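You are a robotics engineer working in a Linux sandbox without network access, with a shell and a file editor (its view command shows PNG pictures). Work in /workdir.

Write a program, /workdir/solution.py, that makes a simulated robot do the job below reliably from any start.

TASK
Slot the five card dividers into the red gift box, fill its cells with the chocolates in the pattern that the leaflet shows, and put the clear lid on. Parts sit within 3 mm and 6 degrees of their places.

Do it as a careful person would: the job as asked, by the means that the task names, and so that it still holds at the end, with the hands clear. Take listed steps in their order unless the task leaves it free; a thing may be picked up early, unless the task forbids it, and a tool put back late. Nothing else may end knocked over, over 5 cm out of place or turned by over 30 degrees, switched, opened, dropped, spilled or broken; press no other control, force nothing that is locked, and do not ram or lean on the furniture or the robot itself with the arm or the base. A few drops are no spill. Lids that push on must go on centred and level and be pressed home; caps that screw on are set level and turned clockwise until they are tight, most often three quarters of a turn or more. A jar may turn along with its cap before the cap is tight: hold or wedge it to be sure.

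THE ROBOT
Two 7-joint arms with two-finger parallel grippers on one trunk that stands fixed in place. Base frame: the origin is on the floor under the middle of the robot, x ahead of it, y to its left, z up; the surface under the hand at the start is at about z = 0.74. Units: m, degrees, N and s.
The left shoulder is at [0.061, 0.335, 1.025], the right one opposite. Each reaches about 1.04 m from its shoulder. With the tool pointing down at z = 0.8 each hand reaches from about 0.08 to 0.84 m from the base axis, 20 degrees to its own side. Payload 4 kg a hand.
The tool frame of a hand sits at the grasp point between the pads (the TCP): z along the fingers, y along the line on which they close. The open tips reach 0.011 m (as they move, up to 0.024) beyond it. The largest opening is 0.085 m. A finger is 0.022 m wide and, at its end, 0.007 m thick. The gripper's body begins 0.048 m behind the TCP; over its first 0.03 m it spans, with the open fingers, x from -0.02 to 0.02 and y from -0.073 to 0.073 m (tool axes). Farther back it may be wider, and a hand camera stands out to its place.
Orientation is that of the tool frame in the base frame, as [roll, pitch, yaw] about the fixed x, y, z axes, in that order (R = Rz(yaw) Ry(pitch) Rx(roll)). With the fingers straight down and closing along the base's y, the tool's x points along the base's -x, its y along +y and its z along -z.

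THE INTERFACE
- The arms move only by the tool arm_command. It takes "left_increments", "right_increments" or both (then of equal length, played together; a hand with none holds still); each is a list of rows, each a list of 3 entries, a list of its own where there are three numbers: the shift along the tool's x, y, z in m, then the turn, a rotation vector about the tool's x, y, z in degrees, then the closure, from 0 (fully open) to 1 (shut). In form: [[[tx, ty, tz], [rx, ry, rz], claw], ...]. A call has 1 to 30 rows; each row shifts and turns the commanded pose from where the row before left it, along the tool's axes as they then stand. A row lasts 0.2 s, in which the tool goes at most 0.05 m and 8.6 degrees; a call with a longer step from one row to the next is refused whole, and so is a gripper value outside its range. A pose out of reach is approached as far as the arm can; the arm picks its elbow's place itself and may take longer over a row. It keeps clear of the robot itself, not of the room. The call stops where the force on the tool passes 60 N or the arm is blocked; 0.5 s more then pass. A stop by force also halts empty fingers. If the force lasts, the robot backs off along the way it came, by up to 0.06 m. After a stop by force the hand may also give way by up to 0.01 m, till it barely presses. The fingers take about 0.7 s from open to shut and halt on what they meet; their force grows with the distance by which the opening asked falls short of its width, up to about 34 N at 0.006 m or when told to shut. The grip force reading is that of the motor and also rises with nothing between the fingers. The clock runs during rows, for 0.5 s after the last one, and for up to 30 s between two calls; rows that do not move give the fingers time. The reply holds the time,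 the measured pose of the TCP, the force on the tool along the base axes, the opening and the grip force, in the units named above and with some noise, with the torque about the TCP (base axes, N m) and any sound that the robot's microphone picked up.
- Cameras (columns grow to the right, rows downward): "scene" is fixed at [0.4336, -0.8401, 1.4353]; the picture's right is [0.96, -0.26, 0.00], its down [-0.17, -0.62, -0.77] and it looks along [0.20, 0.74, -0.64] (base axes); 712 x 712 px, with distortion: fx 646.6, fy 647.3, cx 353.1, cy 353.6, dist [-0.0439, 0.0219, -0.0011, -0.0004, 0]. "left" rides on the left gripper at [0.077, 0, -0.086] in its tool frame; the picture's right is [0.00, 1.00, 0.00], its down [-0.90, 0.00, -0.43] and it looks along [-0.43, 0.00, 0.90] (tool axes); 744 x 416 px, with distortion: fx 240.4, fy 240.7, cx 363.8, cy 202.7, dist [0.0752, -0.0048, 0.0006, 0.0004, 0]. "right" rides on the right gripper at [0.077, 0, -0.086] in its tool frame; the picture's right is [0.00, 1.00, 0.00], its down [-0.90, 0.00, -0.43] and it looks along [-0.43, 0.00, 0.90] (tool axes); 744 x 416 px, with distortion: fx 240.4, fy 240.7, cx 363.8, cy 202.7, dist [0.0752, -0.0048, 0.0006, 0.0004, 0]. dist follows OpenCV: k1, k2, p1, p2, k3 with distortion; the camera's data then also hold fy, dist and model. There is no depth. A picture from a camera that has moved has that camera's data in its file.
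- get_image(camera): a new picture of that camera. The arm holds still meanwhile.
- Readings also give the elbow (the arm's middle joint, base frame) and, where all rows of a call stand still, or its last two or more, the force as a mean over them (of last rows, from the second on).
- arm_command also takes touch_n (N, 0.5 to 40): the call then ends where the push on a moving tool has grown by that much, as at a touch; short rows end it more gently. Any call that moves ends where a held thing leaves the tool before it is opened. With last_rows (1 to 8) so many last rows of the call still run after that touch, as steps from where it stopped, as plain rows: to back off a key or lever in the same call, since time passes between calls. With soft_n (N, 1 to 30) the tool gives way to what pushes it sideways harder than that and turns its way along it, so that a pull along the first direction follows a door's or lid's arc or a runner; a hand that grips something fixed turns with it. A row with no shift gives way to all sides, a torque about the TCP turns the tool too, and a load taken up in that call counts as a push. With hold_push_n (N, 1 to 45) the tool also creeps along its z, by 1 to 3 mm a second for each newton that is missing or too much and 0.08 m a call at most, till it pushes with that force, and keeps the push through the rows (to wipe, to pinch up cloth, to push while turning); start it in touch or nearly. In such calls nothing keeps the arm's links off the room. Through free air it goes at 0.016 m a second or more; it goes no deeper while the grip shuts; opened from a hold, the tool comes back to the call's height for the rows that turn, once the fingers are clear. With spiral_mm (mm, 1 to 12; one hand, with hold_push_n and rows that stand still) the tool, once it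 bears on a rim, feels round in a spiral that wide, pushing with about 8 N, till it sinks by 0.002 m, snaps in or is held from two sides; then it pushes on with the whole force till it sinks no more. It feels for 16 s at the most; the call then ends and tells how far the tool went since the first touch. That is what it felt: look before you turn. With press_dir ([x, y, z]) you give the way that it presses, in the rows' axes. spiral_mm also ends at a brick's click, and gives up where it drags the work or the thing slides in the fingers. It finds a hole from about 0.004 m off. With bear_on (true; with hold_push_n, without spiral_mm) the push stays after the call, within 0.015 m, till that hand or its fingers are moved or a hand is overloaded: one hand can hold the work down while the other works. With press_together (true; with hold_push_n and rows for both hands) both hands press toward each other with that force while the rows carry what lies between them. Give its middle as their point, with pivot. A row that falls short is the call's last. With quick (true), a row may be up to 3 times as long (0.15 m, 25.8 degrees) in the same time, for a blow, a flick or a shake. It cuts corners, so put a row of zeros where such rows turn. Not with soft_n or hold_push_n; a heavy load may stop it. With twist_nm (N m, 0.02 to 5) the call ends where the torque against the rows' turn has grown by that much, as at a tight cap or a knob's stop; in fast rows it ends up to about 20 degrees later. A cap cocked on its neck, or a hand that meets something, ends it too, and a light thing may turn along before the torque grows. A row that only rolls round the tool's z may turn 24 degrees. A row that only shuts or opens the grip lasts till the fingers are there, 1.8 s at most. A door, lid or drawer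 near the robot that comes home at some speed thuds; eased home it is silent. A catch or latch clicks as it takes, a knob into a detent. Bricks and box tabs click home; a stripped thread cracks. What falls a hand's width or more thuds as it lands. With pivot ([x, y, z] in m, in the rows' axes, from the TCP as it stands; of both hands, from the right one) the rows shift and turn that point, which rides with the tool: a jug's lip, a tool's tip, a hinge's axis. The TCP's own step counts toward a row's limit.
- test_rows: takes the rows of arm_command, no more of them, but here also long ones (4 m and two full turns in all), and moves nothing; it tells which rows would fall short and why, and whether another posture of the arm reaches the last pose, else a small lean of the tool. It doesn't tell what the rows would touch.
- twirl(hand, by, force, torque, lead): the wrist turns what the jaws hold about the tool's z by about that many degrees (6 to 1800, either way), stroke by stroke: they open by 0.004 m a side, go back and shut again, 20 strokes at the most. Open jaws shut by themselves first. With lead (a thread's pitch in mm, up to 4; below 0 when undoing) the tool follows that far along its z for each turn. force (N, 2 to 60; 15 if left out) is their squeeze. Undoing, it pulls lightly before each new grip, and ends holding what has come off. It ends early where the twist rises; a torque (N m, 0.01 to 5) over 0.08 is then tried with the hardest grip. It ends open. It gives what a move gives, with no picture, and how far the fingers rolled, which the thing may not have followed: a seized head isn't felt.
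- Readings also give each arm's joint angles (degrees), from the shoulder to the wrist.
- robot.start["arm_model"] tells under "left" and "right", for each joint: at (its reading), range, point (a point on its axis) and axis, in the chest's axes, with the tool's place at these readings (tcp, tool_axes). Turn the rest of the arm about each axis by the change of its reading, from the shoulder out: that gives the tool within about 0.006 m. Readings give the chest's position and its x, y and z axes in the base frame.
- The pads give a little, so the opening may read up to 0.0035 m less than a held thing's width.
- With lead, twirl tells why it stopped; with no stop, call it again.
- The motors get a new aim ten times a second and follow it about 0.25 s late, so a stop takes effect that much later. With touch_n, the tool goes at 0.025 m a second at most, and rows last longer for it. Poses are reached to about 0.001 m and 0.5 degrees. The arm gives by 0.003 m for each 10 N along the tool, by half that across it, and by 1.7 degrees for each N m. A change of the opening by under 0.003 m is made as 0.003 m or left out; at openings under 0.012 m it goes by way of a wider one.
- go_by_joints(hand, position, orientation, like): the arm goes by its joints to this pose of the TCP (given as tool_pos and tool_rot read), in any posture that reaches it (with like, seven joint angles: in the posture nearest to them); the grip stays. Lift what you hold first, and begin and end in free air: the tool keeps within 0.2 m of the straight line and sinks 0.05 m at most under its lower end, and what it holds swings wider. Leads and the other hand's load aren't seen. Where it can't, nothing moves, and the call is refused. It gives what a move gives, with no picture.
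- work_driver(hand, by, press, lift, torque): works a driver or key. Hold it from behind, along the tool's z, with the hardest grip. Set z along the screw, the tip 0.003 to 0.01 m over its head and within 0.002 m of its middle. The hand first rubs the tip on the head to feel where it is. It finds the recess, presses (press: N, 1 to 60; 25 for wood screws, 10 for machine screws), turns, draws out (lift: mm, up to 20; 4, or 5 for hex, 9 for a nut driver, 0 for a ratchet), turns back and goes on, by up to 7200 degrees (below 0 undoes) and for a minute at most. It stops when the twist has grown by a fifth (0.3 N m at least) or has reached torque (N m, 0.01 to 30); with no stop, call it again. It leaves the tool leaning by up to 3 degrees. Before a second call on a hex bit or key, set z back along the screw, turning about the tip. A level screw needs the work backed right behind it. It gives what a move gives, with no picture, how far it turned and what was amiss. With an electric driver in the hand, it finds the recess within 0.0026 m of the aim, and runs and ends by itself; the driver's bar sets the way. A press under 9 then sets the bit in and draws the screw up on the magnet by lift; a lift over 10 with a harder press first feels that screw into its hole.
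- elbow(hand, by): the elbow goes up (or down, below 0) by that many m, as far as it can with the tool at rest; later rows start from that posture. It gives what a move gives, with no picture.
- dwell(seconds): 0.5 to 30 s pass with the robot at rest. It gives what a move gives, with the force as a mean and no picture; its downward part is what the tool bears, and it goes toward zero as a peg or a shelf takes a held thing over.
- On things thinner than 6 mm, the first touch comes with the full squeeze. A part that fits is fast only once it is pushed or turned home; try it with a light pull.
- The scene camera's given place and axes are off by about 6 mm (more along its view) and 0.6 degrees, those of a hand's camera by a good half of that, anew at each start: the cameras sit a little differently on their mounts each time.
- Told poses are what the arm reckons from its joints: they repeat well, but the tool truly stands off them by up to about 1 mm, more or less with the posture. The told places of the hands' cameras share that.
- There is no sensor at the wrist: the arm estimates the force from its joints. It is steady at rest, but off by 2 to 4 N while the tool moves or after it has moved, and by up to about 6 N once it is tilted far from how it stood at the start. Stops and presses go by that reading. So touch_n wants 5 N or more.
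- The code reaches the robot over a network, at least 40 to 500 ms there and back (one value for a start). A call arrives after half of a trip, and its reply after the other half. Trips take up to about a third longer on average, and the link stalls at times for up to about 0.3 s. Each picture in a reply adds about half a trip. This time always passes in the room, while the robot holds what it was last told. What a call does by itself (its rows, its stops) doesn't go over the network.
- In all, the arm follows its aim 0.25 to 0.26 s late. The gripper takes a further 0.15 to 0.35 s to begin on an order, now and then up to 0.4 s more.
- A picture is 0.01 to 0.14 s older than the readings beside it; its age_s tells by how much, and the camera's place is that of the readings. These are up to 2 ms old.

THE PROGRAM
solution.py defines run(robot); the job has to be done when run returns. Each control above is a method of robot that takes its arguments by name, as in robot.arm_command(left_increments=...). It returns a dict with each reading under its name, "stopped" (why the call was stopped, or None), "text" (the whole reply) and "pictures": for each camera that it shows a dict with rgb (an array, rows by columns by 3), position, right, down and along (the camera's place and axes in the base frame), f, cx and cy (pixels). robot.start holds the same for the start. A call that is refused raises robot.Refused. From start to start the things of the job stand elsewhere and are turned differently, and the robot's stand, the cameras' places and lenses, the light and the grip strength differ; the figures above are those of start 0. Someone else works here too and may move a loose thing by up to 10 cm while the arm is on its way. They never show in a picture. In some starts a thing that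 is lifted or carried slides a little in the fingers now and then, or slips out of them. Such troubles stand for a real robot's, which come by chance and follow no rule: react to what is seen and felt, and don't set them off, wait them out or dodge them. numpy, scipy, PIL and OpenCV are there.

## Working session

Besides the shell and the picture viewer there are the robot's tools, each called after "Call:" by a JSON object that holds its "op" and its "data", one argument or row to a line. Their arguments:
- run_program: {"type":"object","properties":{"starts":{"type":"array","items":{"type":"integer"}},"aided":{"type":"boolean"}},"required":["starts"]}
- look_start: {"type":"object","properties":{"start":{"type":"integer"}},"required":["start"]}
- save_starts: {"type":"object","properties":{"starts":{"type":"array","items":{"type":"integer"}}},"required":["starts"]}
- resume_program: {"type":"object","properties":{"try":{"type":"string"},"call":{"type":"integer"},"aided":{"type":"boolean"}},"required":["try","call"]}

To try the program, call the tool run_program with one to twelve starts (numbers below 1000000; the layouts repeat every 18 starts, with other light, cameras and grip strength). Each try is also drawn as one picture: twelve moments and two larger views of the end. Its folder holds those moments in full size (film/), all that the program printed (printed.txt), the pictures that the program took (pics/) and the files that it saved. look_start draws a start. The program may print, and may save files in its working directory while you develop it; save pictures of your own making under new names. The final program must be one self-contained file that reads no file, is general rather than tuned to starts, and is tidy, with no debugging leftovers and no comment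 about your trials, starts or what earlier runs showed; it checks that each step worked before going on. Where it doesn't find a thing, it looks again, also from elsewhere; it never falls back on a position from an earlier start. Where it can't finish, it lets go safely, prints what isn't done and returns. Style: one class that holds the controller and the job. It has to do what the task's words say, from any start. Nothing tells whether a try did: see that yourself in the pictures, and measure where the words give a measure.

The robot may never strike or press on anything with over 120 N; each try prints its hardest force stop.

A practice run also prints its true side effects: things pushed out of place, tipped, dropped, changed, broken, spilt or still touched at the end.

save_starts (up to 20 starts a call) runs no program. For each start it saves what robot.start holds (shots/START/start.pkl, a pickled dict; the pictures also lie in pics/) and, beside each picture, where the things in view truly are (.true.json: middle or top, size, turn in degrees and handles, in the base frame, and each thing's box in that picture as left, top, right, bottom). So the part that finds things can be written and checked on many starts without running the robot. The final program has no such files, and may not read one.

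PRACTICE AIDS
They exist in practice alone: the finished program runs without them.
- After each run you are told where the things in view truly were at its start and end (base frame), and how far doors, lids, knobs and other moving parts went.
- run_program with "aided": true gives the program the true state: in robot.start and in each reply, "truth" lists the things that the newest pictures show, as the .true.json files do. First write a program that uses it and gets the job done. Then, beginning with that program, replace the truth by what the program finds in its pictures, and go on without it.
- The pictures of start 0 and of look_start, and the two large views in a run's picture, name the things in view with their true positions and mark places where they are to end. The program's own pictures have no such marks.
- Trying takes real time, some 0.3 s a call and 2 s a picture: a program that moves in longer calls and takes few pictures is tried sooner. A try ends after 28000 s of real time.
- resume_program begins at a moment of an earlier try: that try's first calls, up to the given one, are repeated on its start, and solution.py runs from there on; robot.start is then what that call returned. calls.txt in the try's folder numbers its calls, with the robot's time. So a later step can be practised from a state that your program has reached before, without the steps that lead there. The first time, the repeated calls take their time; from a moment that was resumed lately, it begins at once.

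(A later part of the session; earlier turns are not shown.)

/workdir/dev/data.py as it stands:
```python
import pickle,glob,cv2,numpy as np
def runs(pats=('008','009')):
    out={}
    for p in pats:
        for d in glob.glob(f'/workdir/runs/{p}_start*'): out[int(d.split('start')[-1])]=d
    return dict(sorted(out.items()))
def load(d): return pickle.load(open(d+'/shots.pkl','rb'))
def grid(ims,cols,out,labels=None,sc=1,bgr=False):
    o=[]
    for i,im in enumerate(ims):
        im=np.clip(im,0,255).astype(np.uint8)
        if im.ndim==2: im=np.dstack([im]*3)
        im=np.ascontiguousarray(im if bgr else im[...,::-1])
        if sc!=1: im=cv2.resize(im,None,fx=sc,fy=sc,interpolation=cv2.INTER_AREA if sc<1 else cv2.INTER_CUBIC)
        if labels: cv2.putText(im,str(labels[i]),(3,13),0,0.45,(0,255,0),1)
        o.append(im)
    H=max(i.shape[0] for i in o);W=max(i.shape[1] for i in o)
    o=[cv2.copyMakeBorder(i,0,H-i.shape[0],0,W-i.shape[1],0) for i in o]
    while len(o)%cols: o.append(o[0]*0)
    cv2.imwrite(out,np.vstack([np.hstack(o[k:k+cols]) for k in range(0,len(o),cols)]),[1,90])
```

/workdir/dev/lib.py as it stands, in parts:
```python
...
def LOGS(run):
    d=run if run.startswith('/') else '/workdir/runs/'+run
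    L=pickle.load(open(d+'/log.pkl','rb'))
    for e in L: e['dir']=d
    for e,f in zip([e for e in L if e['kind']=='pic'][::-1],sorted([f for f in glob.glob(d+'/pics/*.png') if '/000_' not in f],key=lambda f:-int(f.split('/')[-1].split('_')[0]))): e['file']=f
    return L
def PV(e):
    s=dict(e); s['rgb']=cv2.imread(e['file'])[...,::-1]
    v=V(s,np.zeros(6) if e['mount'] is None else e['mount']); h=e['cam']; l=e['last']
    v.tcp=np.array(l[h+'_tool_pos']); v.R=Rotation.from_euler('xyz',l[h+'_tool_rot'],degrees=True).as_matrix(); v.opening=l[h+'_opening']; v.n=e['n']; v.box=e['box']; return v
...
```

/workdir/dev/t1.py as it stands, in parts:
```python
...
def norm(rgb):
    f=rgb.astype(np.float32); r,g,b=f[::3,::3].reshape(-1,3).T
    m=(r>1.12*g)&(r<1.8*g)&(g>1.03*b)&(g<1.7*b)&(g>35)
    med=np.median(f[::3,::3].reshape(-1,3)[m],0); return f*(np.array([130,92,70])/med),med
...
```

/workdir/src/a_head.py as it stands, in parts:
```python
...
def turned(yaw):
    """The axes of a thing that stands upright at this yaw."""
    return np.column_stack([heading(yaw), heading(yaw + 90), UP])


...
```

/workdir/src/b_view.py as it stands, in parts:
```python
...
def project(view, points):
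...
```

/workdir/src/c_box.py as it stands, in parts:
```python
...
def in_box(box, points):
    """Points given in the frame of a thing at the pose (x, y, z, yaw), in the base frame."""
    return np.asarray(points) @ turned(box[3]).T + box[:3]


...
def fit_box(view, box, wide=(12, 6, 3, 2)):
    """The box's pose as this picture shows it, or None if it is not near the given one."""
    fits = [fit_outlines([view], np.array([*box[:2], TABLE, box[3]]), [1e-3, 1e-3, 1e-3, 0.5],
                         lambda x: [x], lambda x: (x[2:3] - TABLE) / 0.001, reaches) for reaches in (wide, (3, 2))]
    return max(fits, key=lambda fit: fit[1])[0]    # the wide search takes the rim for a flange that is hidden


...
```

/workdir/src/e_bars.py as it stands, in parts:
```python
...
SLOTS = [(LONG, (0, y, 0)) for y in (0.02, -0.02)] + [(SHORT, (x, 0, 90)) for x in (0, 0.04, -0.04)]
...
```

```bash
cd /workdir; sed -n 1,440p src/h_job.py
```

```text
# ---------------------------------------------------------------- the job

PATIENCE = 3600    # seconds
HOVER = TABLE + 0.10
PARK = {'left': (0.28, 0.44, 1.02, 200, 0), 'right': (0.28, -0.52, 1.02, -200, 0)}
SURVEY = {'left': [(0.40, 0.15, 1.02, 10, 0), (0.55, 0.08, 1.02, 0, 0), (0.66, 0.28, 1.02, 20, 5)],
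          'right': [(0.40, -0.18, 1.02, -10, 0), (0.55, -0.2, 1.02, -15, 0), (0.66, -0.2, 1.0, -15, 10)]}
READING = [(x, y, z, -20, 25) for x, z in ((0.70, 0.95), (0.67, 1.0)) for y in (-0.32, -0.42, -0.2)]
PINCH, WIDE = 0.026, 0.044    # the opening on a chocolate, and on the way down to it
SQUEEZE = 0.022    # the opening asked for: it holds every kind, and dents none
TIPS_UNDER_MIDDLE = {'dark': 0.003, 'pink': 0.004, 'white': 0.005, 'gold': 0.003}
PLAY = 0.003    # between each finger and a chocolate that they straddle
MEETING = {'left': (0.6, -0.08, 0.93), 'right': (0.6, 0.08, 0.93)}    # where this hand passes a divider on


class GiftBoxJob:
    """Drives one arm at a time through the job, and looks before and after every step."""

    def __init__(self, robot):
        self.robot = robot
        self.reading = robot.start
        self.hand = 'right'
        self.claw = {hand: 0.0 for hand in SIDE}
        self.mount = {}
        self.surveys = {}
        self.tried = []    # places that have been dealt with since the surveys were made
        self.box = self.leaflet = None
        self.rest = None    # where the last divider or the lid was taken from
        self.lost_at = None    # where a thing last left the fingers
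        self.seated = []
        self.pushes = [0] * len(CELLS)
        self.to_do = ['the dividers', 'the chocolates', 'the lid']

    # ------------------------------------------------------------ moving

    def command(self, rows, **options):
        """Plays the rows on the working hand; tells why they were stopped, if they were."""
        for first in range(0, len(rows), 30):
            self.reading = self.robot.arm_command(**{self.hand + '_increments': rows[first:first + 30]}, **options)
            if 'held thing' in (self.reading['stopped'] or ''):
                self.lost_at = self.read('tool_pos')
            if self.reading['stopped']:
                break
        return self.reading['stopped']

    def read(self, name):
        return np.array(self.reading[f'{self.hand}_{name}'])

    def axes(self):
        return Rotation.from_euler('xyz', self.read('tool_rot'), degrees=True).as_matrix()

    def pose(self):
        place, axes = self.read('tool_pos'), self.axes()
        roll = self.read('joint angles')[[4, 6]].sum()
        wound = yaw_of(place - SHOULDER[self.hand]) + SIDE[self.hand] * (180 - roll)
        yaw = wound + wrap(yaw_of(axes[:, 1]) - 90 - wound)
        return np.array([*place, yaw, np.degrees(np.arctan2(-axes[2, 0], -axes[2, 2]))])

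    def move(self, goal, step=0.045):
        """Goes straight to the goal, also when a slip of the held thing ends a call on the way."""
        for _ in range(3):
            stop = self.command(way_rows(self.hand, self.pose(), self.axes(), goal, self.claw[self.hand], step))
            if not stop:
                return
            if 'held thing' not in stop:
                raise RuntimeError('the arm met something on its way')

    def shift(self, by, step=0.045, **options):
        """Moves by this much in the base frame, without turning."""
        count = int(np.linalg.norm(by) / step) + 1
        row = [(np.array(by) @ self.axes() / count).tolist(), [0, 0, 0], self.claw[self.hand]]
        return self.command([row] * count, **options)

    def rise(self):
        for _ in range(3):
            if self.pose()[2] > HOVER - 0.012 or not self.shift(UP * (HOVER - self.pose()[2]), step=0.02):
                return

    def by_joints(self, place, orientation, like):
        """Goes to a pose in the posture nearest to these joint angles; false if the arm cannot."""
        with suppress(self.robot.Refused):
            self.reading = self.robot.go_by_joints(hand=self.hand, position=list(place), like=np.float64(like).tolist(),
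                                                   orientation=np.float64(orientation).tolist())
            return not self.reading['stopped']
        return False

    def untwist(self):
        """Brings a flipped wrist or a wound-up shoulder, high above the table, back to its usual posture."""
        self.by_joints([0.45, 0.25 * SIDE[self.hand], 1.0], [180, 0, 0], [0, 35, 0, 90, 0, 55, 0])

    def travel(self, goal):
        """Goes to the goal by way of a height at which nothing is in the way."""
        joints = self.read('joint angles')
        twisted = abs(joints[0]) > 100 or joints[1] < -25 or joints[5] < 0
        if twisted and abs(goal[4]) < 25 and self.pose()[2] > HOVER - 0.015:
            self.move(np.array([0.45, 0.05 * SIDE[self.hand], 1.0, self.pose()[3], 0]))
            self.untwist()
        if np.linalg.norm((goal - self.pose())[:2]) > 0.012 or np.abs(goal - self.pose())[3:].max() > 12:
            self.rise()
            if abs(goal - self.pose())[3] > 25:    # a hand that leans far is brought up before it turns
                for end in (self.pose(), goal):
                    if USUAL_TILT < abs(end[4]) < 70:
                        self.move(raised(np.append(end[:4], 25 * np.sign(end[4])), HOVER))
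            self.move(raised(goal, HOVER))
            if goal[2] >= HOVER:
                return
        self.move(goal)

    def reach_over(self, pose, height):
        """Goes to this height over a pose, as exactly as may be; false if the arm does not get there."""
        goal = raised(pose, pose[2] + height)
        for _ in range(4):
            miss = abs(goal - self.pose())
            if miss[:2].max() < 0.00055 and miss[2] < 0.003 and miss[3:].max() < 0.35:
                return True
            self.travel(goal)
        miss = abs(goal - self.pose())
        return miss[:3].max() < 0.004 and miss[3:].max() < 3

    def lower(self, z, force=6, step=0.004):
        """Goes down to z; true if a touch stops the hand first. An early touch has to be felt twice."""
        for _ in range(2):
            stop = self.shift(UP * (z - self.pose()[2]), step=step, touch_n=force)
            if self.pose()[2] < z + 0.005:
                break
        return bool(stop)

    def jaws(self, opening):
        claw = float(np.clip(1 - opening / FULL_OPENING, 0, 1))
        if claw != self.claw[self.hand]:
            self.claw[self.hand] = claw
            self.command([[[0, 0, 0], [0, 0, 0], claw]])

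    def holds(self, width):
        squeezing = self.read('opening') > FULL_OPENING * (1 - self.claw[self.hand]) + 0.001
        return squeezing and max(width - 0.006, width / 2) < self.read('opening') < min(width + 0.008, 1.9 * width)

    def park(self):
        self.travel(np.array(PARK[self.hand], float))

    def use(self, hand):
        """Makes this the working hand, with the other out of its way and its camera calibrated."""
        if hand != self.hand:
            self.park()
            self.hand = hand
        if hand not in self.mount:
            self.calibrate()

    # ------------------------------------------------------------ looking

    def look(self, pose=None):
        if self.reading['t'] > self.robot.start['t'] + PATIENCE:
            raise RuntimeError('too many attempts came to nothing')
        if pose is not None:
            self.travel(np.array(pose, float))
        picture = self.robot.get_image(camera=self.hand)['pictures'][self.hand]
        return make_view(picture, self.read('tool_pos'), self.axes(), self.read('opening'),
                         self.mount.get(self.hand, np.zeros(6)))

    def survey(self, offset=0.0):
        """Takes new pictures of the working hand's side of the table."""
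        self.surveys[self.hand] = [self.look(np.add(pose, [offset, offset, 0, 0, 0])) for pose in SURVEY[self.hand]]
        self.tried = [place for place in self.tried if place[1] * SIDE[self.hand] < -0.1]
        return self.surveys[self.hand]

    def overview(self):
        return [view for views in self.surveys.values() for view in views]

    def search(self, spot, side, hint):
        """Yields the hint, then what spot(views) finds; surveys anew, from elsewhere, when that runs out."""
        if hint is not None:
            yield hint
        for hand, offset in ((None, 0), (side, 0.02), (OTHER[side], 0.02), (side, -0.05)):
            if hand:
                self.use(hand)
                self.jaws(FULL_OPENING)
                self.survey(offset)
            for place in spot(self.overview()):
                known = any(np.linalg.norm(place[:2] - old[:2]) < 0.016 for old in self.tried)
                if not (known or self.leaflet and behind_sheet(self.leaflet, place[:3])):
                    self.tried.append(place[:3])
                    yield place

    def calibrate(self):
        """Finds the box, and from three views of it how the working hand's camera sits on its mount."""
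        for offset in (0.0, 0.03, -0.05, 0.0):
            box = rough_box(self.survey(offset))
            box = self.box if box is None else box
            if box is None:
                continue
            bearing = yaw_of(box[:3] - SHOULDER[self.hand])
            yaws = bearing + SIDE[self.hand] * np.array([30, 105, 180])
            views = [self.look([*(box[:3] + 0.03 * heading(yaw) + 0.11 * UP), yaw, 0]) for yaw in yaws]
            box, mount = fit_mount(views, box)
            if box is not None:
                self.mount[self.hand] = mount
                self.keep_box(box)
                for view in self.surveys[self.hand]:
                    set_mount(view, mount)
                return
        raise RuntimeError('the box was not found')

    def keep_box(self, box):
        if self.box is not None:
            box[3] = self.box[3] + wrap(box[3] - self.box[3], 180)
        self.box = box

    def see_box(self, view):
        """Brings the box's pose up to date; false if it took more than this picture to find it."""
        box = fit_box(view, self.box)
        if box is not None:
            self.keep_box(box)
            return True
        for offset in (None, 0.0, 0.04):
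            box = rough_box([view] if offset is None else self.survey(offset))
            if box is not None:
                view = self.look(np.array([*box[:2], HOVER, *self.view_of(box[:3])[3:]]))
                box = fit_box(view, box, (20, 12, 6, 3, 2))
            if box is not None:
                self.keep_box(box)
                return False
        raise RuntimeError('the box was lost from sight')

    def approach(self, pose):
        """Stops just above a pose over the box; gives it trued to the box as seen from there, or None."""
        before = self.box
        self.travel(raised(pose, pose[2] + 0.025))
        if not self.see_box(self.look()):
            return None
        error = in_box(self.box, (pose[:3] - before[:3]) @ turned(before[3])) - pose[:3]
        pose = pose + [*error[:2], 0, 0, 0]
        return pose if np.linalg.norm(error) < 0.008 and self.reach_over(pose, 0.025) else None

    def stance(self, point, hand=None):
        """The most upright way to put the fingertips at a point, turning the hand as little as may be."""
        hand = hand or self.hand
        now = self.pose()[3] if hand == self.hand else PARK[hand][3]
        for tilt in sorted(range(-35, 26, 5), key=abs):
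            poses = [reachable(hand, hand_pose(point, now + turn, tilt, PINCH)) for turn in range(0, 360, 15)]
            if poses := [pose for pose in poses if pose is not None]:
                return min(poses, key=lambda pose: abs(pose[3] - now))
        return None

    def view_of(self, point):
        """A pose that has the camera about straight over a point."""
        pose = self.stance(point)
        yaw, tilt = self.pose()[3:] if pose is None else pose[3:]
        camera = tool_axes(yaw, tilt) @ [0.077, 0, -0.086]
        return np.array([*(point - camera * np.clip(1 + tilt / 30, 0, 1))[:2], HOVER, yaw, tilt])

    def read_pattern(self):
        self.use('right')
        self.jaws(FULL_OPENING)
        readings = [read_leaflet(view) for view in self.surveys['right']]
        for pose in READING:
            self.leaflet = read_leaflet(self.look(pose))
            if self.leaflet and any(other and other.pattern == self.leaflet.pattern for other in readings):
                return
            readings.append(self.leaflet)
        raise RuntimeError('the leaflet could not be read')

    # ------------------------------------------------------------ dividers and lid

    def slot_pose(self, bar, slot):
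        x, y, yaw = slot
        return np.append(in_box(self.box, [x, y, bar.seat]), self.box[3] + yaw)

    def bar_grip(self, bar, pose, slot, hands=tuple(SIDE)):
        """The hand and pose that can take a bar from where it stands to its slot with the least lean."""
        goal, grips = self.slot_pose(bar, slot), []
        for hand, tilt, turn in product(hands, range(-36, 31, 3), range(0, 360, 15 if bar is RIBBON else 180)):
            down = UP * (bar.bite - corner_drop(tilt) * (1 if bar is RIBBON else 0.6))
            pick = reachable(hand, hand_pose(pose[:3] - down, pose[3] + turn, tilt, bar.jaws[1]))
            if pick is None:
                continue
            for flip in (0, 180):
                put = reachable(hand, hand_pose(goal[:3] - down, goal[3] + turn + flip, tilt, bar.jaws[1]))
                if put is not None:
                    cost = abs(tilt) + 8 * (hand != self.hand) + abs(wrap(turn, 90)) / 10 + abs(put[3] - pick[3]) / 100
                    grips.append((cost, hand, pick))
        return min(grips, key=lambda grip: grip[0])[1:] if grips else (None, None)

    def take_bar(self, bar, slot, hint):
        """Finds a bar and grips it; gives the hand's pose in the bar's frame, or None."""
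        def spot(views):
            return [pose for pose in rough_bars(views, bar) if bar is RIBBON or beyond(self.box, BOX_OUTSIDE, pose) > 0]

        for pose in self.search(spot, 'left', hint):
            for reach in (0.012, 0.005, 0.005, 0.005):
                hand, grip = self.bar_grip(bar, pose, slot)
                if hand is None:
                    break
                self.use(hand)
                self.jaws(FULL_OPENING)
                view = self.look(backed(grip, bar.stand_off))
                seen = trace_bar(view, bar, pose, reach)
                note('lying', bar.name, seen and seen.pose * [1e3, 1e3, 1e3, 1], seen and seen.whole, seen and seen.excess * 1e3)
                if not seen or seen.whole and abs(seen.excess) > 0.027:
                    break
                if seen.whole and abs(seen.excess) > 0.007:    # it is higher or lower than was thought
                    seen.pose[:3] += (view.eye - seen.pose[:3]) * seen.excess / (bar.length + seen.excess)
                moved, pose = np.linalg.norm((seen.pose - pose)[:3]), seen.pose
                if moved < 0.004 and (hold := self.grip_bar(bar, pose, slot, bar.jaws[0])) is not None:
                    self.rest = pose
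                    return hold
        return None

    def grip_bar(self, bar, pose, slot, opening):
        """Closes on the bar at this pose; gives the hand's pose in the bar's frame, or None."""
        grip = self.bar_grip(bar, pose, slot, [self.hand])[1]
        if grip is None:
            return None
        self.jaws(opening)
        if self.reach_over(grip, 0.025) and self.lower(grip[2]):
            note('touch', (self.pose()[2] - grip[2]) * 1e3)
            self.shift(UP * 0.002)
        if self.pose()[2] < grip[2] + 0.005:
            self.jaws(0)
            note('bite', bar.name, self.read('opening') * 1e3, grip)
            if self.holds(bar.jaws[1]):
                return np.append((self.pose()[:3] - pose[:3]) @ turned(pose[3]), self.pose()[3:] - [pose[3], 0])
            self.jaws(opening)
        self.shift(UP * 0.06)
        return None

    def without_seated(self, views):
        """The pictures, with the dividers that are in their slots left out."""
        for view, (bar, slot) in product(views, self.seated):
            corners = product((-bar.length / 2, bar.length / 2), (-0.003, 0.003), (-bar.depth, 0.001))
            hide(view, in_box(self.slot_pose(bar, slot), list(corners)))
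        return views

    def take_stray(self, bar, slot, offset):
        """Picks up a divider that has fallen; gives the hand's pose in its frame, or None."""
        self.jaws(FULL_OPENING)
        for pose in rough_strays(self.without_seated(self.survey(offset)), bar, self.lost_at):
            hand, over = self.bar_grip(bar, pose, slot)
            if hand is None:
                continue
            self.use(hand)
            self.jaws(FULL_OPENING)
            views = [self.look(backed(over, 0.085) + [*(side * heading(over[3] + 90)), 0, 0])
                     for side in (0.06, 0, -0.06)]
            card = fit_stray(self.without_seated(views), bar, pose)
            if card:
                self.lost_at = card.middle
                return (self.take_by_faces if abs(card.top[2]) > 0.6 else self.take_by_edges)(bar, slot, card)
        return None

    def take_by_faces(self, bar, slot, card):
        """Grips a divider that stands askew; the fingers right it, but its slope stays."""
        upper, slope = card.top * np.sign(card.top[2]), np.degrees(np.arcsin(card.along[2]))
        for along in np.array([0, 0.36, -0.36]) * bar.length:
            place = card.middle + along * card.along + upper * [0.25, 0.25, 0.5] * bar.depth
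            opening = bar.jaws[0] + np.linalg.norm(upper[:2]) * bar.depth
            hold = self.grip_bar(bar, np.append(place, yaw_of(card.along)), slot, opening)
            if hold is None:
                continue
            if card.top[2] < 0:    # it is upside down, and is tipped over to be taken by its edges
                self.jaws(bar.jaws[0])
                self.shift(0.016 * self.axes()[:, 1], step=0.004, touch_n=6)
                return None
            hold[:3] = Rotation.from_euler('y', slope, degrees=True).apply(hold[:3])
            hold += [along, 0, -bar.depth * (1 - upper[2]), 0, -slope * heading(hold[3])[0]]
            return hold
        return None

    def pinch(self, bar, grip, width):
        """Closes on the edges of a flat divider; true if the ground kept the fingertips from going round them."""
        self.jaws(bar.depth + 0.008)
        touched = self.reach_over(grip, 0.03) and self.lower(grip[2], step=0.002)
        shallow = touched or self.pose()[2] > grip[2] + 0.0015
        note('edge height', (self.pose()[2] - grip[2]) * 1e3, grip, shallow)
        if self.pose()[2] < grip[2] + 0.008 + corner_drop(grip[4]):
            if shallow:    # the fingertips have to bear on the ground, or they climb on the card
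                self.shift(-0.003 * UP)
            self.jaws(width + 0.002)
            self.jaws(width - 0.0018)
            note('edges', self.read('opening') * 1e3, self.read('grasp_force'))
        if not self.holds(width):
            self.jaws(bar.depth + 0.008)
        return shallow

    def take_by_edges(self, bar, slot, card):
        """Grips a divider that lies flat by its edges, near an end, and passes it to the other hand."""
        arm, width, grips = bar.length / 2 - 0.014, bar.depth * np.linalg.norm(card.top[:2]), []
        for hand, way in product(SIDE, (card.along, -card.along)):
            tips = card.middle - way * arm - UP * (0.005 + abs(card.top[2]) * bar.depth / 2)
            poses = [reachable(hand, hand_pose(tips, yaw_of(way), tilt, width))
                     for tilt in sorted(range(-30, 31, 3), key=abs)]
            if self.bar_grip(bar, np.array([*MEETING[hand], 50 * SIDE[hand]]), slot, [OTHER[hand]])[0]:
                grips += [(hand, pose) for pose in poses if pose is not None][:1]
        for hand, grip in sorted(grips, key=lambda grip: abs(grip[1][4]) + 8 * (grip[0] != self.hand)):
            self.use(hand)
            shallow = self.pinch(bar, grip, width)
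            if not self.holds(width):
                continue
            on_rack = hand_pose(np.array([-arm - 0.012, 0, -0.009]), 0, grip[4], width)
            rest = self.carry_pose(self.rest, on_rack) if shallow and self.rest is not None else None
            if rest is not None:    # its end stands out over the rack, where the fingertips can go round it
                self.lost_at, side = self.rest, np.sign(card.top @ heading(grip[3] + 90))
                self.put_back(bar, on_rack)
                card = SimpleNamespace(middle=self.rest[:3] - 0.012 * heading(rest[3]) - 0.009 * UP,
                                       along=heading(rest[3]), top=side * heading(rest[3] + 90))
                self.pinch(bar, rest - [0, 0, 0.005, 0, 0], bar.depth)
            return self.hand_over(bar, slot, card) if self.holds(width) else None
        return None

    def hand_over(self, bar, slot, card):
        """Holds the divider that is gripped by its edges out upright, and takes it with the other hand."""
        giver, pick, hold = self.hand, self.pose(), None
        middle, along, top = np.array([card.middle - pick[:3], card.along, card.top]) @ self.axes()
        bearing, roll = yaw_of(MEETING[giver] - SHOULDER[giver]), 90 * np.sign(top[1])
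        self.travel(reachable(giver, np.array([0.45, 0.05 * SIDE[giver], 1.0, bearing - roll, 0])))
        posture = [-bearing * SIDE[giver], 59, 0, 119, 0, -88, -roll * SIDE[giver]]
        if self.by_joints(MEETING[giver], [roll, 0, bearing + roll], posture) and self.holds(bar.depth):
            place = self.read('tool_pos') + self.axes() @ middle + UP * bar.depth / 2
            pose, self.hand = np.append(place, yaw_of(self.axes() @ along)), OTHER[giver]
            note('meeting', pose, self.reading[giver + '_joint angles'], self.reading[giver + '_elbow'])
            hold = self.grip_bar(bar, pose, slot, 0.03)
            self.hand = giver
            if hold is not None:
                self.jaws(0.035)
                self.shift(-0.04 * heading(bearing))
            self.hand = OTHER[giver]
            self.shift(0.25 * heading(90 * SIDE[self.hand]))
            self.hand = giver
        self.untwist()
        if hold is not None:
            self.use(OTHER[giver])
        elif self.holds(bar.depth) and self.reach_over(pick, 0.025):
            self.lower(pick[2])
            self.jaws(bar.depth + 0.008)
        return hold

    def carry_pose(self, goal, hold):
        """The hand's pose that has the held bar at the goal, either way round; None if out of reach."""
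        poses = [reachable(self.hand, np.array([*in_box(end, hold[:3]), end[3] + hold[3], hold[4]]), 0.012)
                 for end in (goal, goal + [0, 0, 0, 180])]
        now = self.pose()[3]
```

```bash
cd /workdir; sed -n 440,865p src/h_job.py
```

```text
        now = self.pose()[3]
        return min((pose for pose in poses if pose is not None), key=lambda pose: abs(pose[3] - now), default=None)

    def line_up(self, bar, slot, hold, nudge):
        """Brings the held bar just over its slot; gives the hand's height when it is home, or None."""
        for looks in range(7):
            goal = self.slot_pose(bar, slot)
            home = self.carry_pose(np.append(in_box(goal, nudge), goal[3]), hold)
            if home is None:
                return None
            miss = abs(raised(home, home[2] + 0.03) - self.pose())
            if not (self.reach_over(home, 0.03) and self.holds(bar.jaws[1])):
                return None
            if looks and miss[:3].max() < 0.0025 and miss[3] < 1.5:
                return home[2]
            view, hand = self.look(), self.pose()
            frame = np.append(hand[:3] - turned(hand[3] - hold[3]) @ hold[:3], hand[3] - hold[3])
            seen = trace_bar(view, bar, frame, 0.006, slide=0.02)
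            note('held', bar.name, seen and (seen.pose - frame) * [1e3, 1e3, 1e3, 1], seen and seen.whole, seen and seen.excess * 1e3)
            if seen:
                hold[:3], hold[3] = (hand[:3] - seen.pose[:3]) @ turned(seen.pose[3]), hand[3] - seen.pose[3]
            self.see_box(view)
        return None

    def slot_in(self, bar, slot, hold):
        """Lowers the held bar into its slot and lets it go there; false if it will not go in."""
        for aside in (0, 0.0012, -0.0012):
            home = self.line_up(bar, slot, hold, (0, aside, 0))
            if home is None:
                return False
            for slide in (0, 0.002, -0.004):    # an end that has come down on the rim is eased off it
                if slide:
                    self.shift(UP * 0.006)
                    self.shift(slide * heading(self.slot_pose(bar, slot)[3]), step=0.002)
                self.lower(home + bar.stop)
                note('seat', bar.name, (self.pose()[2] - home) * 1e3, self.read('ft_force'))
                if self.pose()[2] < home + max(0.0065, bar.stop + 0.0015):
                    if bar is RIBBON:
                        self.lower(home - 0.01, 15, step=0.001)
                    self.jaws(bar.jaws[0])
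                    return True
            self.rise()
        return False

    def press_home(self, bar, slot):
        """Pushes a divider down to its seat with shut fingers; false if it stays high."""
        yaw, tilt = self.pose()[3:]
        pose = hand_pose(self.slot_pose(bar, slot)[:3] + UP * (0.0015 + corner_drop(tilt)), yaw, tilt, 0)
        self.shift(UP * 0.022)
        self.jaws(0)
        if self.reach_over(pose, 0.022):
            self.lower(pose[2])
        note('pressed', bar.name, (self.pose()[2] - pose[2]) * 1e3, self.read('ft_force'))
        return self.pose()[2] < pose[2] + 0.002

    def put_back(self, bar, hold):
        rest = None if self.rest is None else self.carry_pose(self.rest, hold)
        if rest is None or not self.reach_over(rest, 0.03):
            raise RuntimeError(f'the {bar.name} could be neither fitted nor put back')
        self.lower(rest[2] - 0.003)
        self.jaws(max(bar.jaws[0], self.read('opening') + 0.008))
        self.rise()

    def bar_in_place(self, bar, slot):
        """Looks at a slot from above; gives whether its bar sits well, and where a bar is seen there."""
        self.rise()
        self.jaws(FULL_OPENING)
        view = self.look()
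        if bar is not RIBBON and not self.see_box(view):    # a lid that is on hides the box's outline
            view = self.look(raised(self.stance(self.slot_pose(bar, slot)[:3]), HOVER))
        goal = self.slot_pose(bar, slot)
        seen = trace_bar(view, bar, goal, 0.008)
        note('after', bar.name, seen and np.append((seen.pose - goal)[:3] @ turned(goal[3]) * 1e3, (seen.pose - goal)[3]), seen and seen.whole, seen and seen.excess * 1e3)
        if seen is None:
            return False, None
        miss = abs(seen.pose - goal) / (2 if bar is RIBBON else 1)    # the box may slide with the pressed lid
        return miss[:2].max() < 0.0035 and miss[3] < 3 and seen.excess < 0.007, seen.pose

    def fit_bar(self, bar, slot):
        """Takes a bar and puts it into its slot, until it is seen to sit there."""
        hint = self.lost_at = None
        for attempt in range(12):
            self.rise()
            if self.lost_at is None or bar is RIBBON or attempt == 6:
                hold = self.take_bar(bar, slot, hint)
            else:
                hold = self.take_stray(bar, slot, 0.02 * (attempt % 3 - 1))
            hint = None
            if hold is None:
                self.lost_at = self.box if self.lost_at is None else self.lost_at
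                continue
            self.lost_at = self.slot_pose(bar, slot)
            placed = self.slot_in(bar, slot, hold)
            if not placed and self.holds(bar.jaws[1]):
                self.put_back(bar, hold)
                hint = self.lost_at = self.rest
                continue
            down = placed and (bar is RIBBON or self.press_home(bar, slot))
            sits, hint = self.bar_in_place(bar, slot)
            if sits and down:
                self.seated.append((bar, slot))
                return
            if hint is not None:
                self.lost_at = hint
        raise RuntimeError(f'the {bar.name} could not be fitted')

    def worst_lean(self):
        """Of the short divider that leans most in its notches: its lean, its pose if upright, and its slot."""
        bar, slot = SLOTS[2]
        self.jaws(FULL_OPENING)
        over = backed(self.bar_grip(bar, self.slot_pose(bar, slot), slot, [self.hand])[1], 0.065)
        views = [self.look(over + [*(side * heading(over[3] + 90)), 0, 0]) for side in (0.075, -0.075)]
        self.see_box(views[-1])
        found = []
        for bar, slot in SLOTS[2:]:
            pose = self.slot_pose(bar, slot)
            top, foot = np.mean([top_and_foot(view, bar, pose) for view in views], axis=0)
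            note('lean', slot[0], np.degrees((top - foot) / bar.depth), (top + foot) * 500)
            middle = np.append(in_box(pose, [0, (top + foot) / 2, 0]), pose[3])
            found.append((np.degrees(abs(top - foot) / bar.depth), middle, slot))
        return max(found, key=lambda one: one[0])

    def reseat(self, pose, slot):
        if self.grip_bar(SHORT, pose, slot, SHORT.jaws[0]) is not None:
            z = self.pose()[2]
            self.shift(UP * 0.004, step=0.002)
            self.lower(z + 0.0005, step=0.002)
            note('reseat', (self.pose()[2] - z) * 1e3)
            self.jaws(SHORT.jaws[0])
        self.rise()

    # ------------------------------------------------------------ chocolates

    def lid(self):
        poses = [pose for pose in rough_bars(self.overview(), RIBBON)
                 if beyond(self.box, BOX_FLANGE, pose) > 0.03 and not behind_sheet(self.leaflet, pose[:3])]
        return poses[0] if poses else None

    def hand_for(self, *points):
        """The hand that gets to all these points with the least lean."""
        def cost(hand):
            poses = [self.stance(point, hand) for point in points]
            leans = [60 if pose is None else abs(pose[4]) for pose in poses]
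            return max(leans) + 40 * (poses[0] is None) + 8 * (hand != self.hand)
        return min(SIDE, key=cost)

    def off_cells(self, point):
        return np.linalg.norm((in_box(self.box, CELLS) - point)[:, :2], axis=1).min() > 0.009

    def examine(self, kind, point):
        """The chocolate at about this point, from three close pictures; None if there is none."""
        pose = self.stance(point)
        if pose is None:
            return None
        self.jaws(FULL_OPENING)
        views = [self.look(self.view_of(point))]
        pose = backed(pose, HOVER - pose[2])
        views += [self.look(pose + [*(side * heading(pose[3] + 90)), 0, 0]) for side in (0.045, -0.045)]
        chocolate = fit_chocolate(views, kind, point)
        chocolate.views = views
        note('examine', kind, point, chocolate.middle * 1e3, chocolate.axis, chocolate.score)
        height = chocolate.middle[2] - TABLE
        perched = height > (0.024 if self.off_cells(chocolate.middle) else 0.031)
        loose = perched or beyond(self.box, BOX_OUTSIDE, chocolate.middle) > 0.005
        return chocolate if loose and height < 0.044 and is_chocolate(views[0], chocolate) else None

    def find_chocolate(self, kind, cell, hint):
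        def spot(views):
            lid, found = self.lid(), rough_chocolates(views)
            looks = [kind, 'dark'] if kind == 'white' else [kind]    # an upturned truffle shows its brown cup
            places = [one.middle for look in looks for one in found if one.kind == look and -0.52 < one.middle[1] < 0.46
                      and self.off_cells(one.middle)
                      and not (look == 'pink' and lid is not None and beyond(lid, LID_SIZE, one.middle) < 0)]
            return sorted(places, key=lambda place: beyond(self.box, BOX_OUTSIDE, place) < 0.003)

        for point in self.search(spot, 'right', hint):
            self.use(self.hand_for(point, cell))
            if chocolate := self.examine(kind, point):
                return chocolate
        raise LookupError(f'no more {kind} chocolates were found')

    def over_cell(self, cell, tilt, held):
        """The pose from which a chocolate, held at this point of the tool, drops into the cell."""
        now, poses = self.pose()[3], []
        for turn in range(0, 360, 15):
            axes = tool_axes(self.box[3] + turn, tilt)
            z = TABLE + BOX_RIM + 0.0012 - tip_reach(PINCH) * axes[2, 2] + corner_drop(tilt)
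            pose = reachable(self.hand, np.array([*(cell - axes @ held)[:2], z, self.box[3] + turn, tilt]))
            if pose is not None:
                poses.append((abs(wrap(turn - 45, 90)) + abs(pose[3] - now) / 12, pose))
        return min(poses, key=lambda found: found[0])[1] if poses else None

    def chocolate_grip(self, chocolate, cell):
        """The pose to take a chocolate in, and the tilt to set it down in if it cannot go straight to its cell."""
        middle, axis, now = chocolate.middle, chocolate.axis, self.pose()[3]
        under = TIPS_UNDER_MIDDLE[chocolate.kind]
        room = room_plan(chocolate.views, middle[2] - under, self.lid())
        leans, grips = np.degrees(np.arccos(np.clip(axis[2], -1, 1))), []
        for tilt in range(-35, 26, 5) if leans < 20 else range(-60, 31, 5):
            direct = leans < 20 and abs(tilt) <= 20 and self.over_cell(cell, tilt, UP * 0.02) is not None
            for yaw in yaw_of(axis) + np.arange(0, 360, 10):
                axes = tool_axes(yaw, tilt)
                pose = reachable(self.hand, hand_pose(middle + under * axes[:, 2], yaw, tilt, PINCH))
                if pose is None:
                    continue
                put = np.clip(tilt + np.degrees(np.arctan2(axis @ heading(yaw), axis[2])), -62, 30)
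                lean = np.degrees(np.arccos(np.clip((tool_axes(yaw, put) @ axes.T @ axis)[2], -1, 1)))
                if lean > max(35, leans - 60):    # it would not come to stand, nor roll over
                    put, lean = tilt, max(leans, 90)
                cost = abs(tilt) / 10 if direct else 2.5 + (abs(tilt) + abs(put)) / 100 + lean / 20
                cost += 10 * ramp(abs(axis @ axes[:, 1]), 0.3, 0.6)
                cost += 800 * crowding(room, self.leaflet, pose, hand_shape(WIDE), 0.005) + abs(pose[3] - now) / 300
                grips.append((cost, pose, None if direct else put))
        note('grip', *min(grips, key=lambda grip: grip[0]) if grips else '')
        return min(grips, key=lambda grip: grip[0])[1:] if grips else (None, None)

    def lift(self, chocolate, opening):
        """Lifts a gripped chocolate; gives the place of its middle in the tool's frame, or None."""
        held = (chocolate.middle - self.pose()[:3]) @ self.axes() * [1, 0, 1]
        note('gripped', self.read('opening') * 1e3, held * 1e3)
        if not self.holds(PINCH):
            self.jaws(opening)
        self.rise()
        return held if self.holds(PINCH) else None

    def take_chocolate(self, chocolate, grip):
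        self.jaws(WIDE)
        if self.reach_over(grip, 0.03) and self.lower(grip[2]):
            note('touch', (self.pose()[2] - grip[2]) * 1e3)
            self.shift(UP * 0.002)
        if self.pose()[2] < grip[2] + 0.011:
            self.jaws(SQUEEZE)
        return self.lift(chocolate, WIDE)

    def set_down(self, held, tilt, cell):
        """Puts the held chocolate on a free spot from which it is easy to get to its cell."""
        room = room_plan(self.overview(), TABLE + 0.005, self.lid())
        spots = np.dstack([PLAN, np.full(room.shape, TABLE + MIDDLE)])[::12, ::12].reshape(-1, 3)
        spots = spots[(room_at(room, spots) > 0.045) & (beyond(self.box, BOX_FLANGE, spots) > 0.05)]
        bringer, now, shape = self.hand_for(cell), self.pose(), hand_shape(WIDE)
        spots = spots[abs(np.linalg.norm((spots - SHOULDER[bringer])[:, :2], axis=1) - 0.5) < 0.17]
        spots = sorted(spots, key=lambda spot: np.linalg.norm(spot - now[:3]) + np.linalg.norm(spot - cell))
        for lean, spot in product((tilt, tilt / 2), spots):
            poses = [reachable(self.hand, np.array([*(spot - tool_axes(yaw, lean) @ held), yaw, lean]))
                     for yaw in range(0, 360, 20)]
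            poses = [pose for pose in poses if pose is not None and not crowding(room, self.leaflet, pose, shape, 0.02)]
            if not poses:
                continue
            pose = min(poses, key=lambda pose: abs(pose[3] - now[3]))
            view = self.look(backed(pose, 0.09))
            if not self.holds(PINCH):
                return None
            rgb, clear = colours_at(view, spot + lattice(0.024, 0.003, LEVEL)[:, None])
            note('stage', pose, np.sum(clear * (likeness(rgb, 'wood') < 0.5)), clear.mean())
            if np.sum(clear * (likeness(rgb, 'wood') < 0.5)) < 25 and self.reach_over(pose, 0.025):
                if self.lower(pose[2] - 0.006):
                    note('touch', (self.pose()[2] - pose[2]) * 1e3)
                    self.shift(UP * 0.001)
                self.jaws(WIDE)
                self.rise()
                return spot
        raise RuntimeError('there is no free spot to set a chocolate down on')

    def drop_in(self, index, held):
        """Lets the held chocolate go just over its cell, unless something is in the way there."""
        for _ in range(4):
            pose = self.over_cell(in_box(self.box, CELLS[index]), round(self.pose()[4] / 5) * 5, held)
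            if pose is None or not self.holds(PINCH):
                return
            pose = self.approach(pose)
            if pose is not None and self.holds(PINCH):
                if self.lower(pose[2]):
                    note('touch', (self.pose()[2] - pose[2]) * 1e3)
                    self.shift(UP * 0.0015)
                if self.pose()[2] < pose[2] + 0.004:
                    note('release', index, (self.pose() - pose) * [1e3, 1e3, 1e3, 1, 1], pose[4])
                    self.jaws(self.read('opening') + 0.0025)
                    self.jaws(PINCH + 0.007)
                self.rise()
                return

    def bring(self, index, hint):
        """Brings a chocolate to an empty cell; gives where it is if it got only part of the way."""
        cell = in_box(self.box, CELLS[index])
        for _ in range(8):
            chocolate = self.find_chocolate(self.leaflet.pattern[index], cell, hint)
            grip, put = self.chocolate_grip(chocolate, cell)
            held = None if grip is None else self.take_chocolate(chocolate, grip)
            hint = chocolate.middle if grip is not None and hint is None else None
            if held is not None and put is not None:
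                hint = self.set_down(held, put, cell)
            elif held is not None:
                self.drop_in(index, held)
                return self.set_down(held, grip[4], cell) if self.holds(PINCH) else None
        return hint

    def crown_pose(self, point, across, opening):
        """The pose with the fingertips just clear of the box about a point, closing along the given yaw."""
        self.use(self.hand_for(point))
        span = opening / 2 + 0.009
        corners = in_box(np.append(point, across), list(product((-span, span), (-0.012, 0.012), [0])))
        floor = BOX_RIM if beyond(self.box, BOX_INSIDE, corners).max() > 0 else LONG.seat
        poses = [reachable(self.hand, hand_pose(np.append(point[:2], TABLE + floor + 0.0013 + corner_drop(tilt)),
                                                across + turn, tilt, opening))
                 for tilt in range(-30, 26, 3) for turn in (90, -90)]
        now = self.pose()[3]
        return min((pose for pose in poses if pose is not None),
                   key=lambda pose: abs(pose[4]) + abs(pose[3] - now) / 100, default=None)

    def centre(self, chocolate, cell, extra):
        """Straddles the top of a chocolate and pushes it to the middle of its cell, without a squeeze."""
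        way = (cell - chocolate.middle) * [1, 1, 0]
        opening = 2 * (girth(chocolate.kind, BOX_RIM - BOX_FLOOR) + PLAY)
        pose = self.crown_pose(chocolate.middle, yaw_of(way), opening)
        self.jaws(opening)
        if pose is not None and (pose := self.approach(pose)) is not None and not self.lower(pose[2]):
            if abs(self.pose()[2] - pose[2]) > 0.0006:
                self.lower(pose[2])
            gap = self.read('opening')
            tips = self.pose()[:3] + tip_reach(gap) * self.axes()[:, 2]
            slack = gap / 2 - girth(chocolate.kind, tips[2] - TABLE - BOX_FLOOR)
            end = pose[:3] + way + (slack + extra) * unit(way)
            note('centre', (self.pose() - pose) * [1e3, 1e3, 1e3, 1, 1], pose[4], (tips[2] - TABLE) * 1e3, slack * 1e3, extra * 1e3)
            for _ in range(2):
                if (end - self.pose()[:3]) @ unit(way) > 0.0006:
                    self.shift((end - self.pose()[:3]) * [1, 1, 0], step=0.002)
            note('pushed', (self.pose()[:3] - end) * 1e3, self.read('ft_force'))
        self.rise()

    def take_out(self, chocolate, cell, turn):
        """Lifts a chocolate out of a cell, gripped as low as the dividers allow; gives where it was set down."""
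        way, loose = heading(self.box[3] + turn), 2 * RADIUS
        point = chocolate.middle + way * ((cell - chocolate.middle) @ way)
        grip = self.crown_pose(point, self.box[3] + turn, loose)
        self.jaws(WIDE)
        if grip is None or not self.reach_over(grip, 0.03):
            return None
        self.lower(grip[2])
        self.jaws(loose)
        for inward in (way, -way):    # the finger at the box's rim has to get inside it
            if beyond(self.box, BOX_INSIDE, cell - 0.03 * inward) > 0:
                self.shift(0.005 * inward, step=0.002)
        self.lower(hand_pose(UP * (TABLE + LONG.seat - 0.001 + corner_drop(grip[4])), *grip[3:], loose)[2])
        self.jaws(SQUEEZE)
        if not self.holds(PINCH):    # a dome is narrower up there
            self.jaws(SQUEEZE - 0.0032)
        held = self.lift(chocolate, loose)
        return None if held is None else self.set_down(held, grip[4], cell)

    def look_into(self, index):
        """The middle of a cell's floor, and the chocolate that is seen in it."""
        self.jaws(FULL_OPENING)
        for _ in range(4):
            cell = in_box(self.box, CELLS[index])
            view = self.look(self.view_of(cell))
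            if self.see_box(view) and np.linalg.norm(in_box(self.box, CELLS[index]) - cell) < 0.015:
                cell = in_box(self.box, CELLS[index])
                return cell, cell_content(view, cell)
        raise RuntimeError('the cells could not be seen')

    def fill_cell(self, index):
        """Works on a cell till its chocolate stands in the middle of it; true if it did so already."""
        kind, hint, pushed, extra = self.leaflet.pattern[index], None, np.zeros(3), 0.0
        for steps in range(12):
            cell, content = self.look_into(index)
            note('cell', index, kind, content and (content.kind, content.upright), content and (content.middle - cell)[:2] @ turned(self.box[3])[:2, :2] * 1e3)
            off = None if content is None else (content.middle - cell) * [1, 1, 0]
            if content is None or content.kind is None and steps % 3 == 2:    # twice there was nothing to take out
                hint = self.bring(index, hint)
            elif content.kind != kind or not content.upright:
                spot = self.take_out(content, cell, 90 * steps)
                hint = None if content.upright else spot
            elif np.linalg.norm(off) > 0.002 + 0.0001 * self.pushes[index] + 0.0004 * (steps == 0):
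                extra, pushed = np.clip(extra - 0.6 * off @ pushed, -0.0025, 0.0025), -unit(off)
                self.pushes[index] += 1
                self.centre(content, cell, extra)
            else:
                return steps == 0
        return False

    def fill_box(self):
        """Goes through the cells until a whole round finds nothing left to do."""
        order = sorted(range(len(CELLS)), key=lambda index: list(BODY).index(self.leaflet.pattern[index]))
        for _ in range(6):
            done, trouble = 0, 'the chocolates would not stay in their places'
            for index in order:
                try:
                    done += self.fill_cell(index)
                except LookupError as missing:    # it may turn up in a wrong cell
                    note('NOTFOUND', str(missing))
                    trouble = str(missing)
            if done == len(CELLS):
                return
        raise RuntimeError(trouble)

    # ------------------------------------------------------------ the whole

    def work(self):
        self.use('left')
        for bar, slot in SLOTS:
            self.fit_bar(bar, slot)
        self.to_do.remove('the dividers')
        self.read_pattern()
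        self.fill_box()
        self.to_do.remove('the chocolates')
        self.fit_bar(RIBBON, (0, 0, 90))
        self.to_do.remove('the lid')
        self.park()

    def let_go(self):
        """Lowers whatever the working hand holds till it rests, opens, and goes clear."""
        if self.holds(float(self.read('opening'))):
            self.lower(TABLE + 0.026)
            self.jaws(self.read('opening') + 0.01)
        self.rise()
        self.park()


def run(robot):
    job = GiftBoxJob(robot)
    try:
        job.work()
    except (RuntimeError, robot.Refused) as trouble:
        print(f"Not done: {', '.join(job.to_do) or 'moving the hand clear'}, because {trouble}.")
        with suppress(RuntimeError, robot.Refused):
            job.let_go()
```

```bash
cd /workdir/dev; ls ../runs/050*; ls -d ../runs/050*; python rep_tilt.py 050; cat ev_tilt2.py
```

```text
../runs/050_start2018:
calls.txt
film
film.png
log.pkl
notes.txt
pics
printed.txt
solution.py

../runs/050_start2024:
calls.txt
film
film.png
log.pkl
notes.txt
pics
printed.txt
solution.py

../runs/050_start2038:
calls.txt
film
film.png
log.pkl
notes.txt
pics
printed.txt
solution.py

../runs/050_start2040:
calls.txt
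film
film.png
log.pkl
notes.txt
pics
printed.txt
solution.py
../runs/050_start2018
../runs/050_start2024
../runs/050_start2038
../runs/050_start2040
2018  3(0.0),2(5.8),0(5.4)>3(-0.6),0(4.7),1(4.4)>0,0(5.0),1(5.1)>0(1.8),3,0(5.9)>2,1(4.3),0(5.4)>0,2(3.3),0(4.7)>1,0(4.9),1(4.8)>0(1.3),0(4.5),7(2.0)>0(1.6),0(4.6),2(4.3)>2,0(4.9),0(5.2)>1,0(4.9),0(4.7)>3,0(4.7),0(5.6)>4(0.9),0(5.4),0(5.6)>2,1(4.3),0(5.7)>0(1.8),0(4.5),0(5.6)>0(3.8),0(4.8),2(4.4)>0(2.1),1(4.9),5(1.6)>0(2.0),0(5.0),2(4.2)>2,0(4.6),4>3,0(4.7),0(5.1)>2,0(4.7),0(5.3)>3(0.0),3(6.4),2(6.6)>1(2.7),0(5.2),0(5.4)>0,0(4.9),0(5.0)>0(2.0),0(5.0),1(4.9)>0(1.5),1(5.2),4(2.2)>0(1.8),0(4.7),3>2,1(4.1),0(5.2)>4(0.3),0(4.8),0(5.7)>2,0(4.4),0(5.0)>1(2.6),2(6.1),0(4.9)>0,0(4.5),1(3.9)>0,0(4.5),1(4.0)>0(2.6),0(4.7),0(5.1)>2,0(5.0),0(5.1)>0,1(4.1),0(4.3)>0,0(4.8),3>0,0(4.7),1(4.2)>0,0(3.8),2>0(1.5),6,0(4.4)>1,0(4.6),0(4.4)>0,0(4.7),0(4.4)
2024  2,0,3>1,0,0 0,1,0 0,0(-2.9),0>0,0,1 2(-0.6),3,2 2(4.1),5,1>1,0,0 0,0,7>0,0,1 0(1.4),0,1 1(-3.1),0,4(0.6)>0,0,0(2.6)>0,0,0(1.6) 0,1,1 6,0,5(0.0)>0(-2.7),0,0(1.5)>0(-3.9),0,2>0,0,0 0(-4.2),0,1>0(-2.3),0,0 1(-2.4),0,0 0(3.2),4,2(-0.5)>0,0,0
2038  0(-4.5),0,0(4.0)>0(-3.5),2,1(2.3)>0(-4.9),0,1(3.1)>4,4(0.7),1(3.2)>0(-4.9),5(-0.2),0(3.5)>0(-4.4),6(1.3),0(3.9)>0(-3.6),4(0.4),0(1.8)>0(-2.9),8(1.2),2(3.4)>2(-5.8),0,0(2.8)>3(-4.8),2(0.5),0(2.7)>0(-2.5),4(2.6),2>1(-3.6),0,0(2.7)>0(-3.4),0,0(1.9)>0(-4.4),0,0(3.5)>0(-2.9),0,3>0(-3.3),0,1(3.4)>0(-4.2),0,0>0(-4.4),0,4>1(-3.7),0,0(2.3)>0(-3.9),0,0(2.9)>0(-4.2),2,2(3.7)>0,0,0(3.1)>5(-6.4),6(-2.9),0>0(-4.4),2,3>0(-4.0),0,0(3.8)>0(-2.9),0,0(4.6)>1(-3.9),2,0>0(-4.2),0,0>0(-4.4),2(0.3),5>0(-3.5),0,0(3.4)>0(-4.2),0,0(3.8)>0(-2.3),0,0(3.7)>0(-3.6),0,0(3.2)>0(-4.7),1,0(3.6)>0(-4.6),0,0(3.2)>0(-4.5),0,2>7(0.7),1,0(3.4)>7(0.0),1,0 7(1.4),0,1(3.9)>4(-2.5),0,0(3.8)>0(-4.8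),1,0(4.5)
2040  0,0,0 0,7,0>0,0,0 0,0,0 1,1,0 1,0,0 1,0,1 0,0,0 0,0,0 0,0,0 2(3.4),0,0>0,0,0 1,3(-0.3),0 0,0,5(0.1) 4,2,6(-0.5)>0,0,3(-1.1) 0,0,0
0 241 [0.  2.3 5.9]
1 48 [0.2 2.6 5.2]
2 35 [0.3 2.7 6.6]
3 16 [0.  2.6 6.4]
4 13 [0.3 2.4 5.1]
5 7 [0.  2.6 6.4]
6 5 [0.5 3.6 7.1]
7 6 [0.  3.  7.3]
8 1 [1.2 1.2 1.2]
fixed [80  7  2  2  1  0  1  1] others [31 18 19  9  9  3  2  2  1]
from lib import *
run=sys.argv[1]; lo,hi=int(sys.argv[2]),int(sys.argv[3])
L=LOGS(run); box=None; prev=None
for e in L:
    if e['kind']=='pic': box=e['box']
    if not lo<=e['n']<=hi: continue
    if e['kind']=='note': print('    ',e['line'][:110])
    if e['kind']=='arm':
        r=e['reading']; h='left'; T=r['truth']
        b=[t for t in T if 'box' in t['name']]
        if not b: continue
        R=Rotation.from_euler('xyz',r[h+'_tool_rot'],degrees=True).as_matrix(); tips=np.array(r[h+'_tool_pos'])+tip_reach(r[h+'_opening'])*R[:,2]
        loc=lambda p:((np.array(p)-box[:3])@turned(box[3])*1e3)
        S=sorted([(t['name'][:1],round(loc(t['centre'])[t['name'][0]=='l' and 1 or 0],1),t['tilt']) for t in T if 'divider' in t['name'] and beyond(box,BOX_INSIDE,np.array(t['centre']))<0])
        print(e['n'],'tips',np.round(loc(tips),1),'o%.1f'%(r[h+'_opening']*1e3),'box',np.round(loc(b[0]['centre'])[:2],1),' '.join('%s%.1f:%d'%s for s in S))
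print([t for t in T if 'divider' in t['name']][-1])
```

```bash
cd /workdir/dev; cat > mk_lean.py <<'EOF'
from lib import *
S=[]
for run in sorted(glob.glob('/workdir/runs/050*')):
    L=LOGS(run); P=[]; seen=0
    for e in L:
        if e['kind']=='pic': P.append(e)
        if e['kind']=='note' and e['args'][0]=='lean':
            seen+=1
            if seen%3!=1: continue
            vs=[PV(p) for p in P[-2:]]
            box=P[-1]['box']; b=fit_box(vs[-1],box); box=box if b is None else b
            T=[t for p in P[-2:] for t in p['truth'] if 'short' in t['name']]
            tr=[min(T,key=lambda t:np.linalg.norm((in_box(box,[s[0],0,0])-t['centre'])[:2])) for _,s in SLOTS[2:]]
            for v in vs: v.rgb=np.float16(v.rgb); v.clear=np.uint8(v.clear); v.truth=None
            S.append(dict(run=run[-4:],n=e['n'],views=[vars(v) for v in vs],box=box,truth=tr))
pickle.dump(S,open('/workdir/dev/lean.pkl','wb')); print(len(S),S[0]['truth'][0])
EOF
python mk_lean.py
cat > lean_lib.py <<'EOF'
from lib import *
def load(f='/workdir/dev/lean.pkl'):
    S=pickle.load(open(f,'rb'))
    for s in S:
        s['views']=[SimpleNamespace(**v) for v in s['views']]
        for v in s['views']: v.rgb=np.float32(v.rgb); v.clear=np.float32(v.clear)
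    return S
def slotpose(s,k):
    bar,(x,y,yaw)=SLOTS[2+k]; return np.append(in_box(s['box'],[x,y,bar.seat]),s['box'][3]+yaw)
EOF
cat > sh_lean.py <<'EOF'
from lean_lib import *
S=load(); ims=[];lab=[]
for run in ('2018','2038','2040'):
    s=[s for s in S if s['run']==run][1]
    for v in s['views']:
        c=project(v,s['box'][:3]).astype(int); im=v.rgb[max(0,c[1]-130):max(0,c[1]-130)+260,max(0,c[0]-150):max(0,c[0]-150)+300]
        ims.append(np.ascontiguousarray(im)); lab.append(run+str([t['tilt'] for t in s['truth']]))
        print(run,(v.eye-s['box'][:3])@turned(s['box'][3]))
grid(ims,2,'/workdir/v/a.jpg',lab,2.0)
EOF
python sh_lean.py
```

```text
124 {'name': 'short card divider', 'centre': [0.644, 0.061, 0.752], 'size': [0.118, 0.002, 0.016], 'yaw': -90.0, 'tilt': 2, 'foot_top_z': [0.744, 0.76]}
2018 [-0.07629034 -0.07731758  0.18646093]
2018 [ 0.07230887 -0.07804654  0.18956025]
2038 [-0.07372824 -0.07956482  0.1948565 ]
2038 [ 0.07785071 -0.07795646  0.19686437]
2040 [-0.07589931 -0.07632085  0.19060096]
2040 [ 0.07637173 -0.07667539  0.1891002 ]
```

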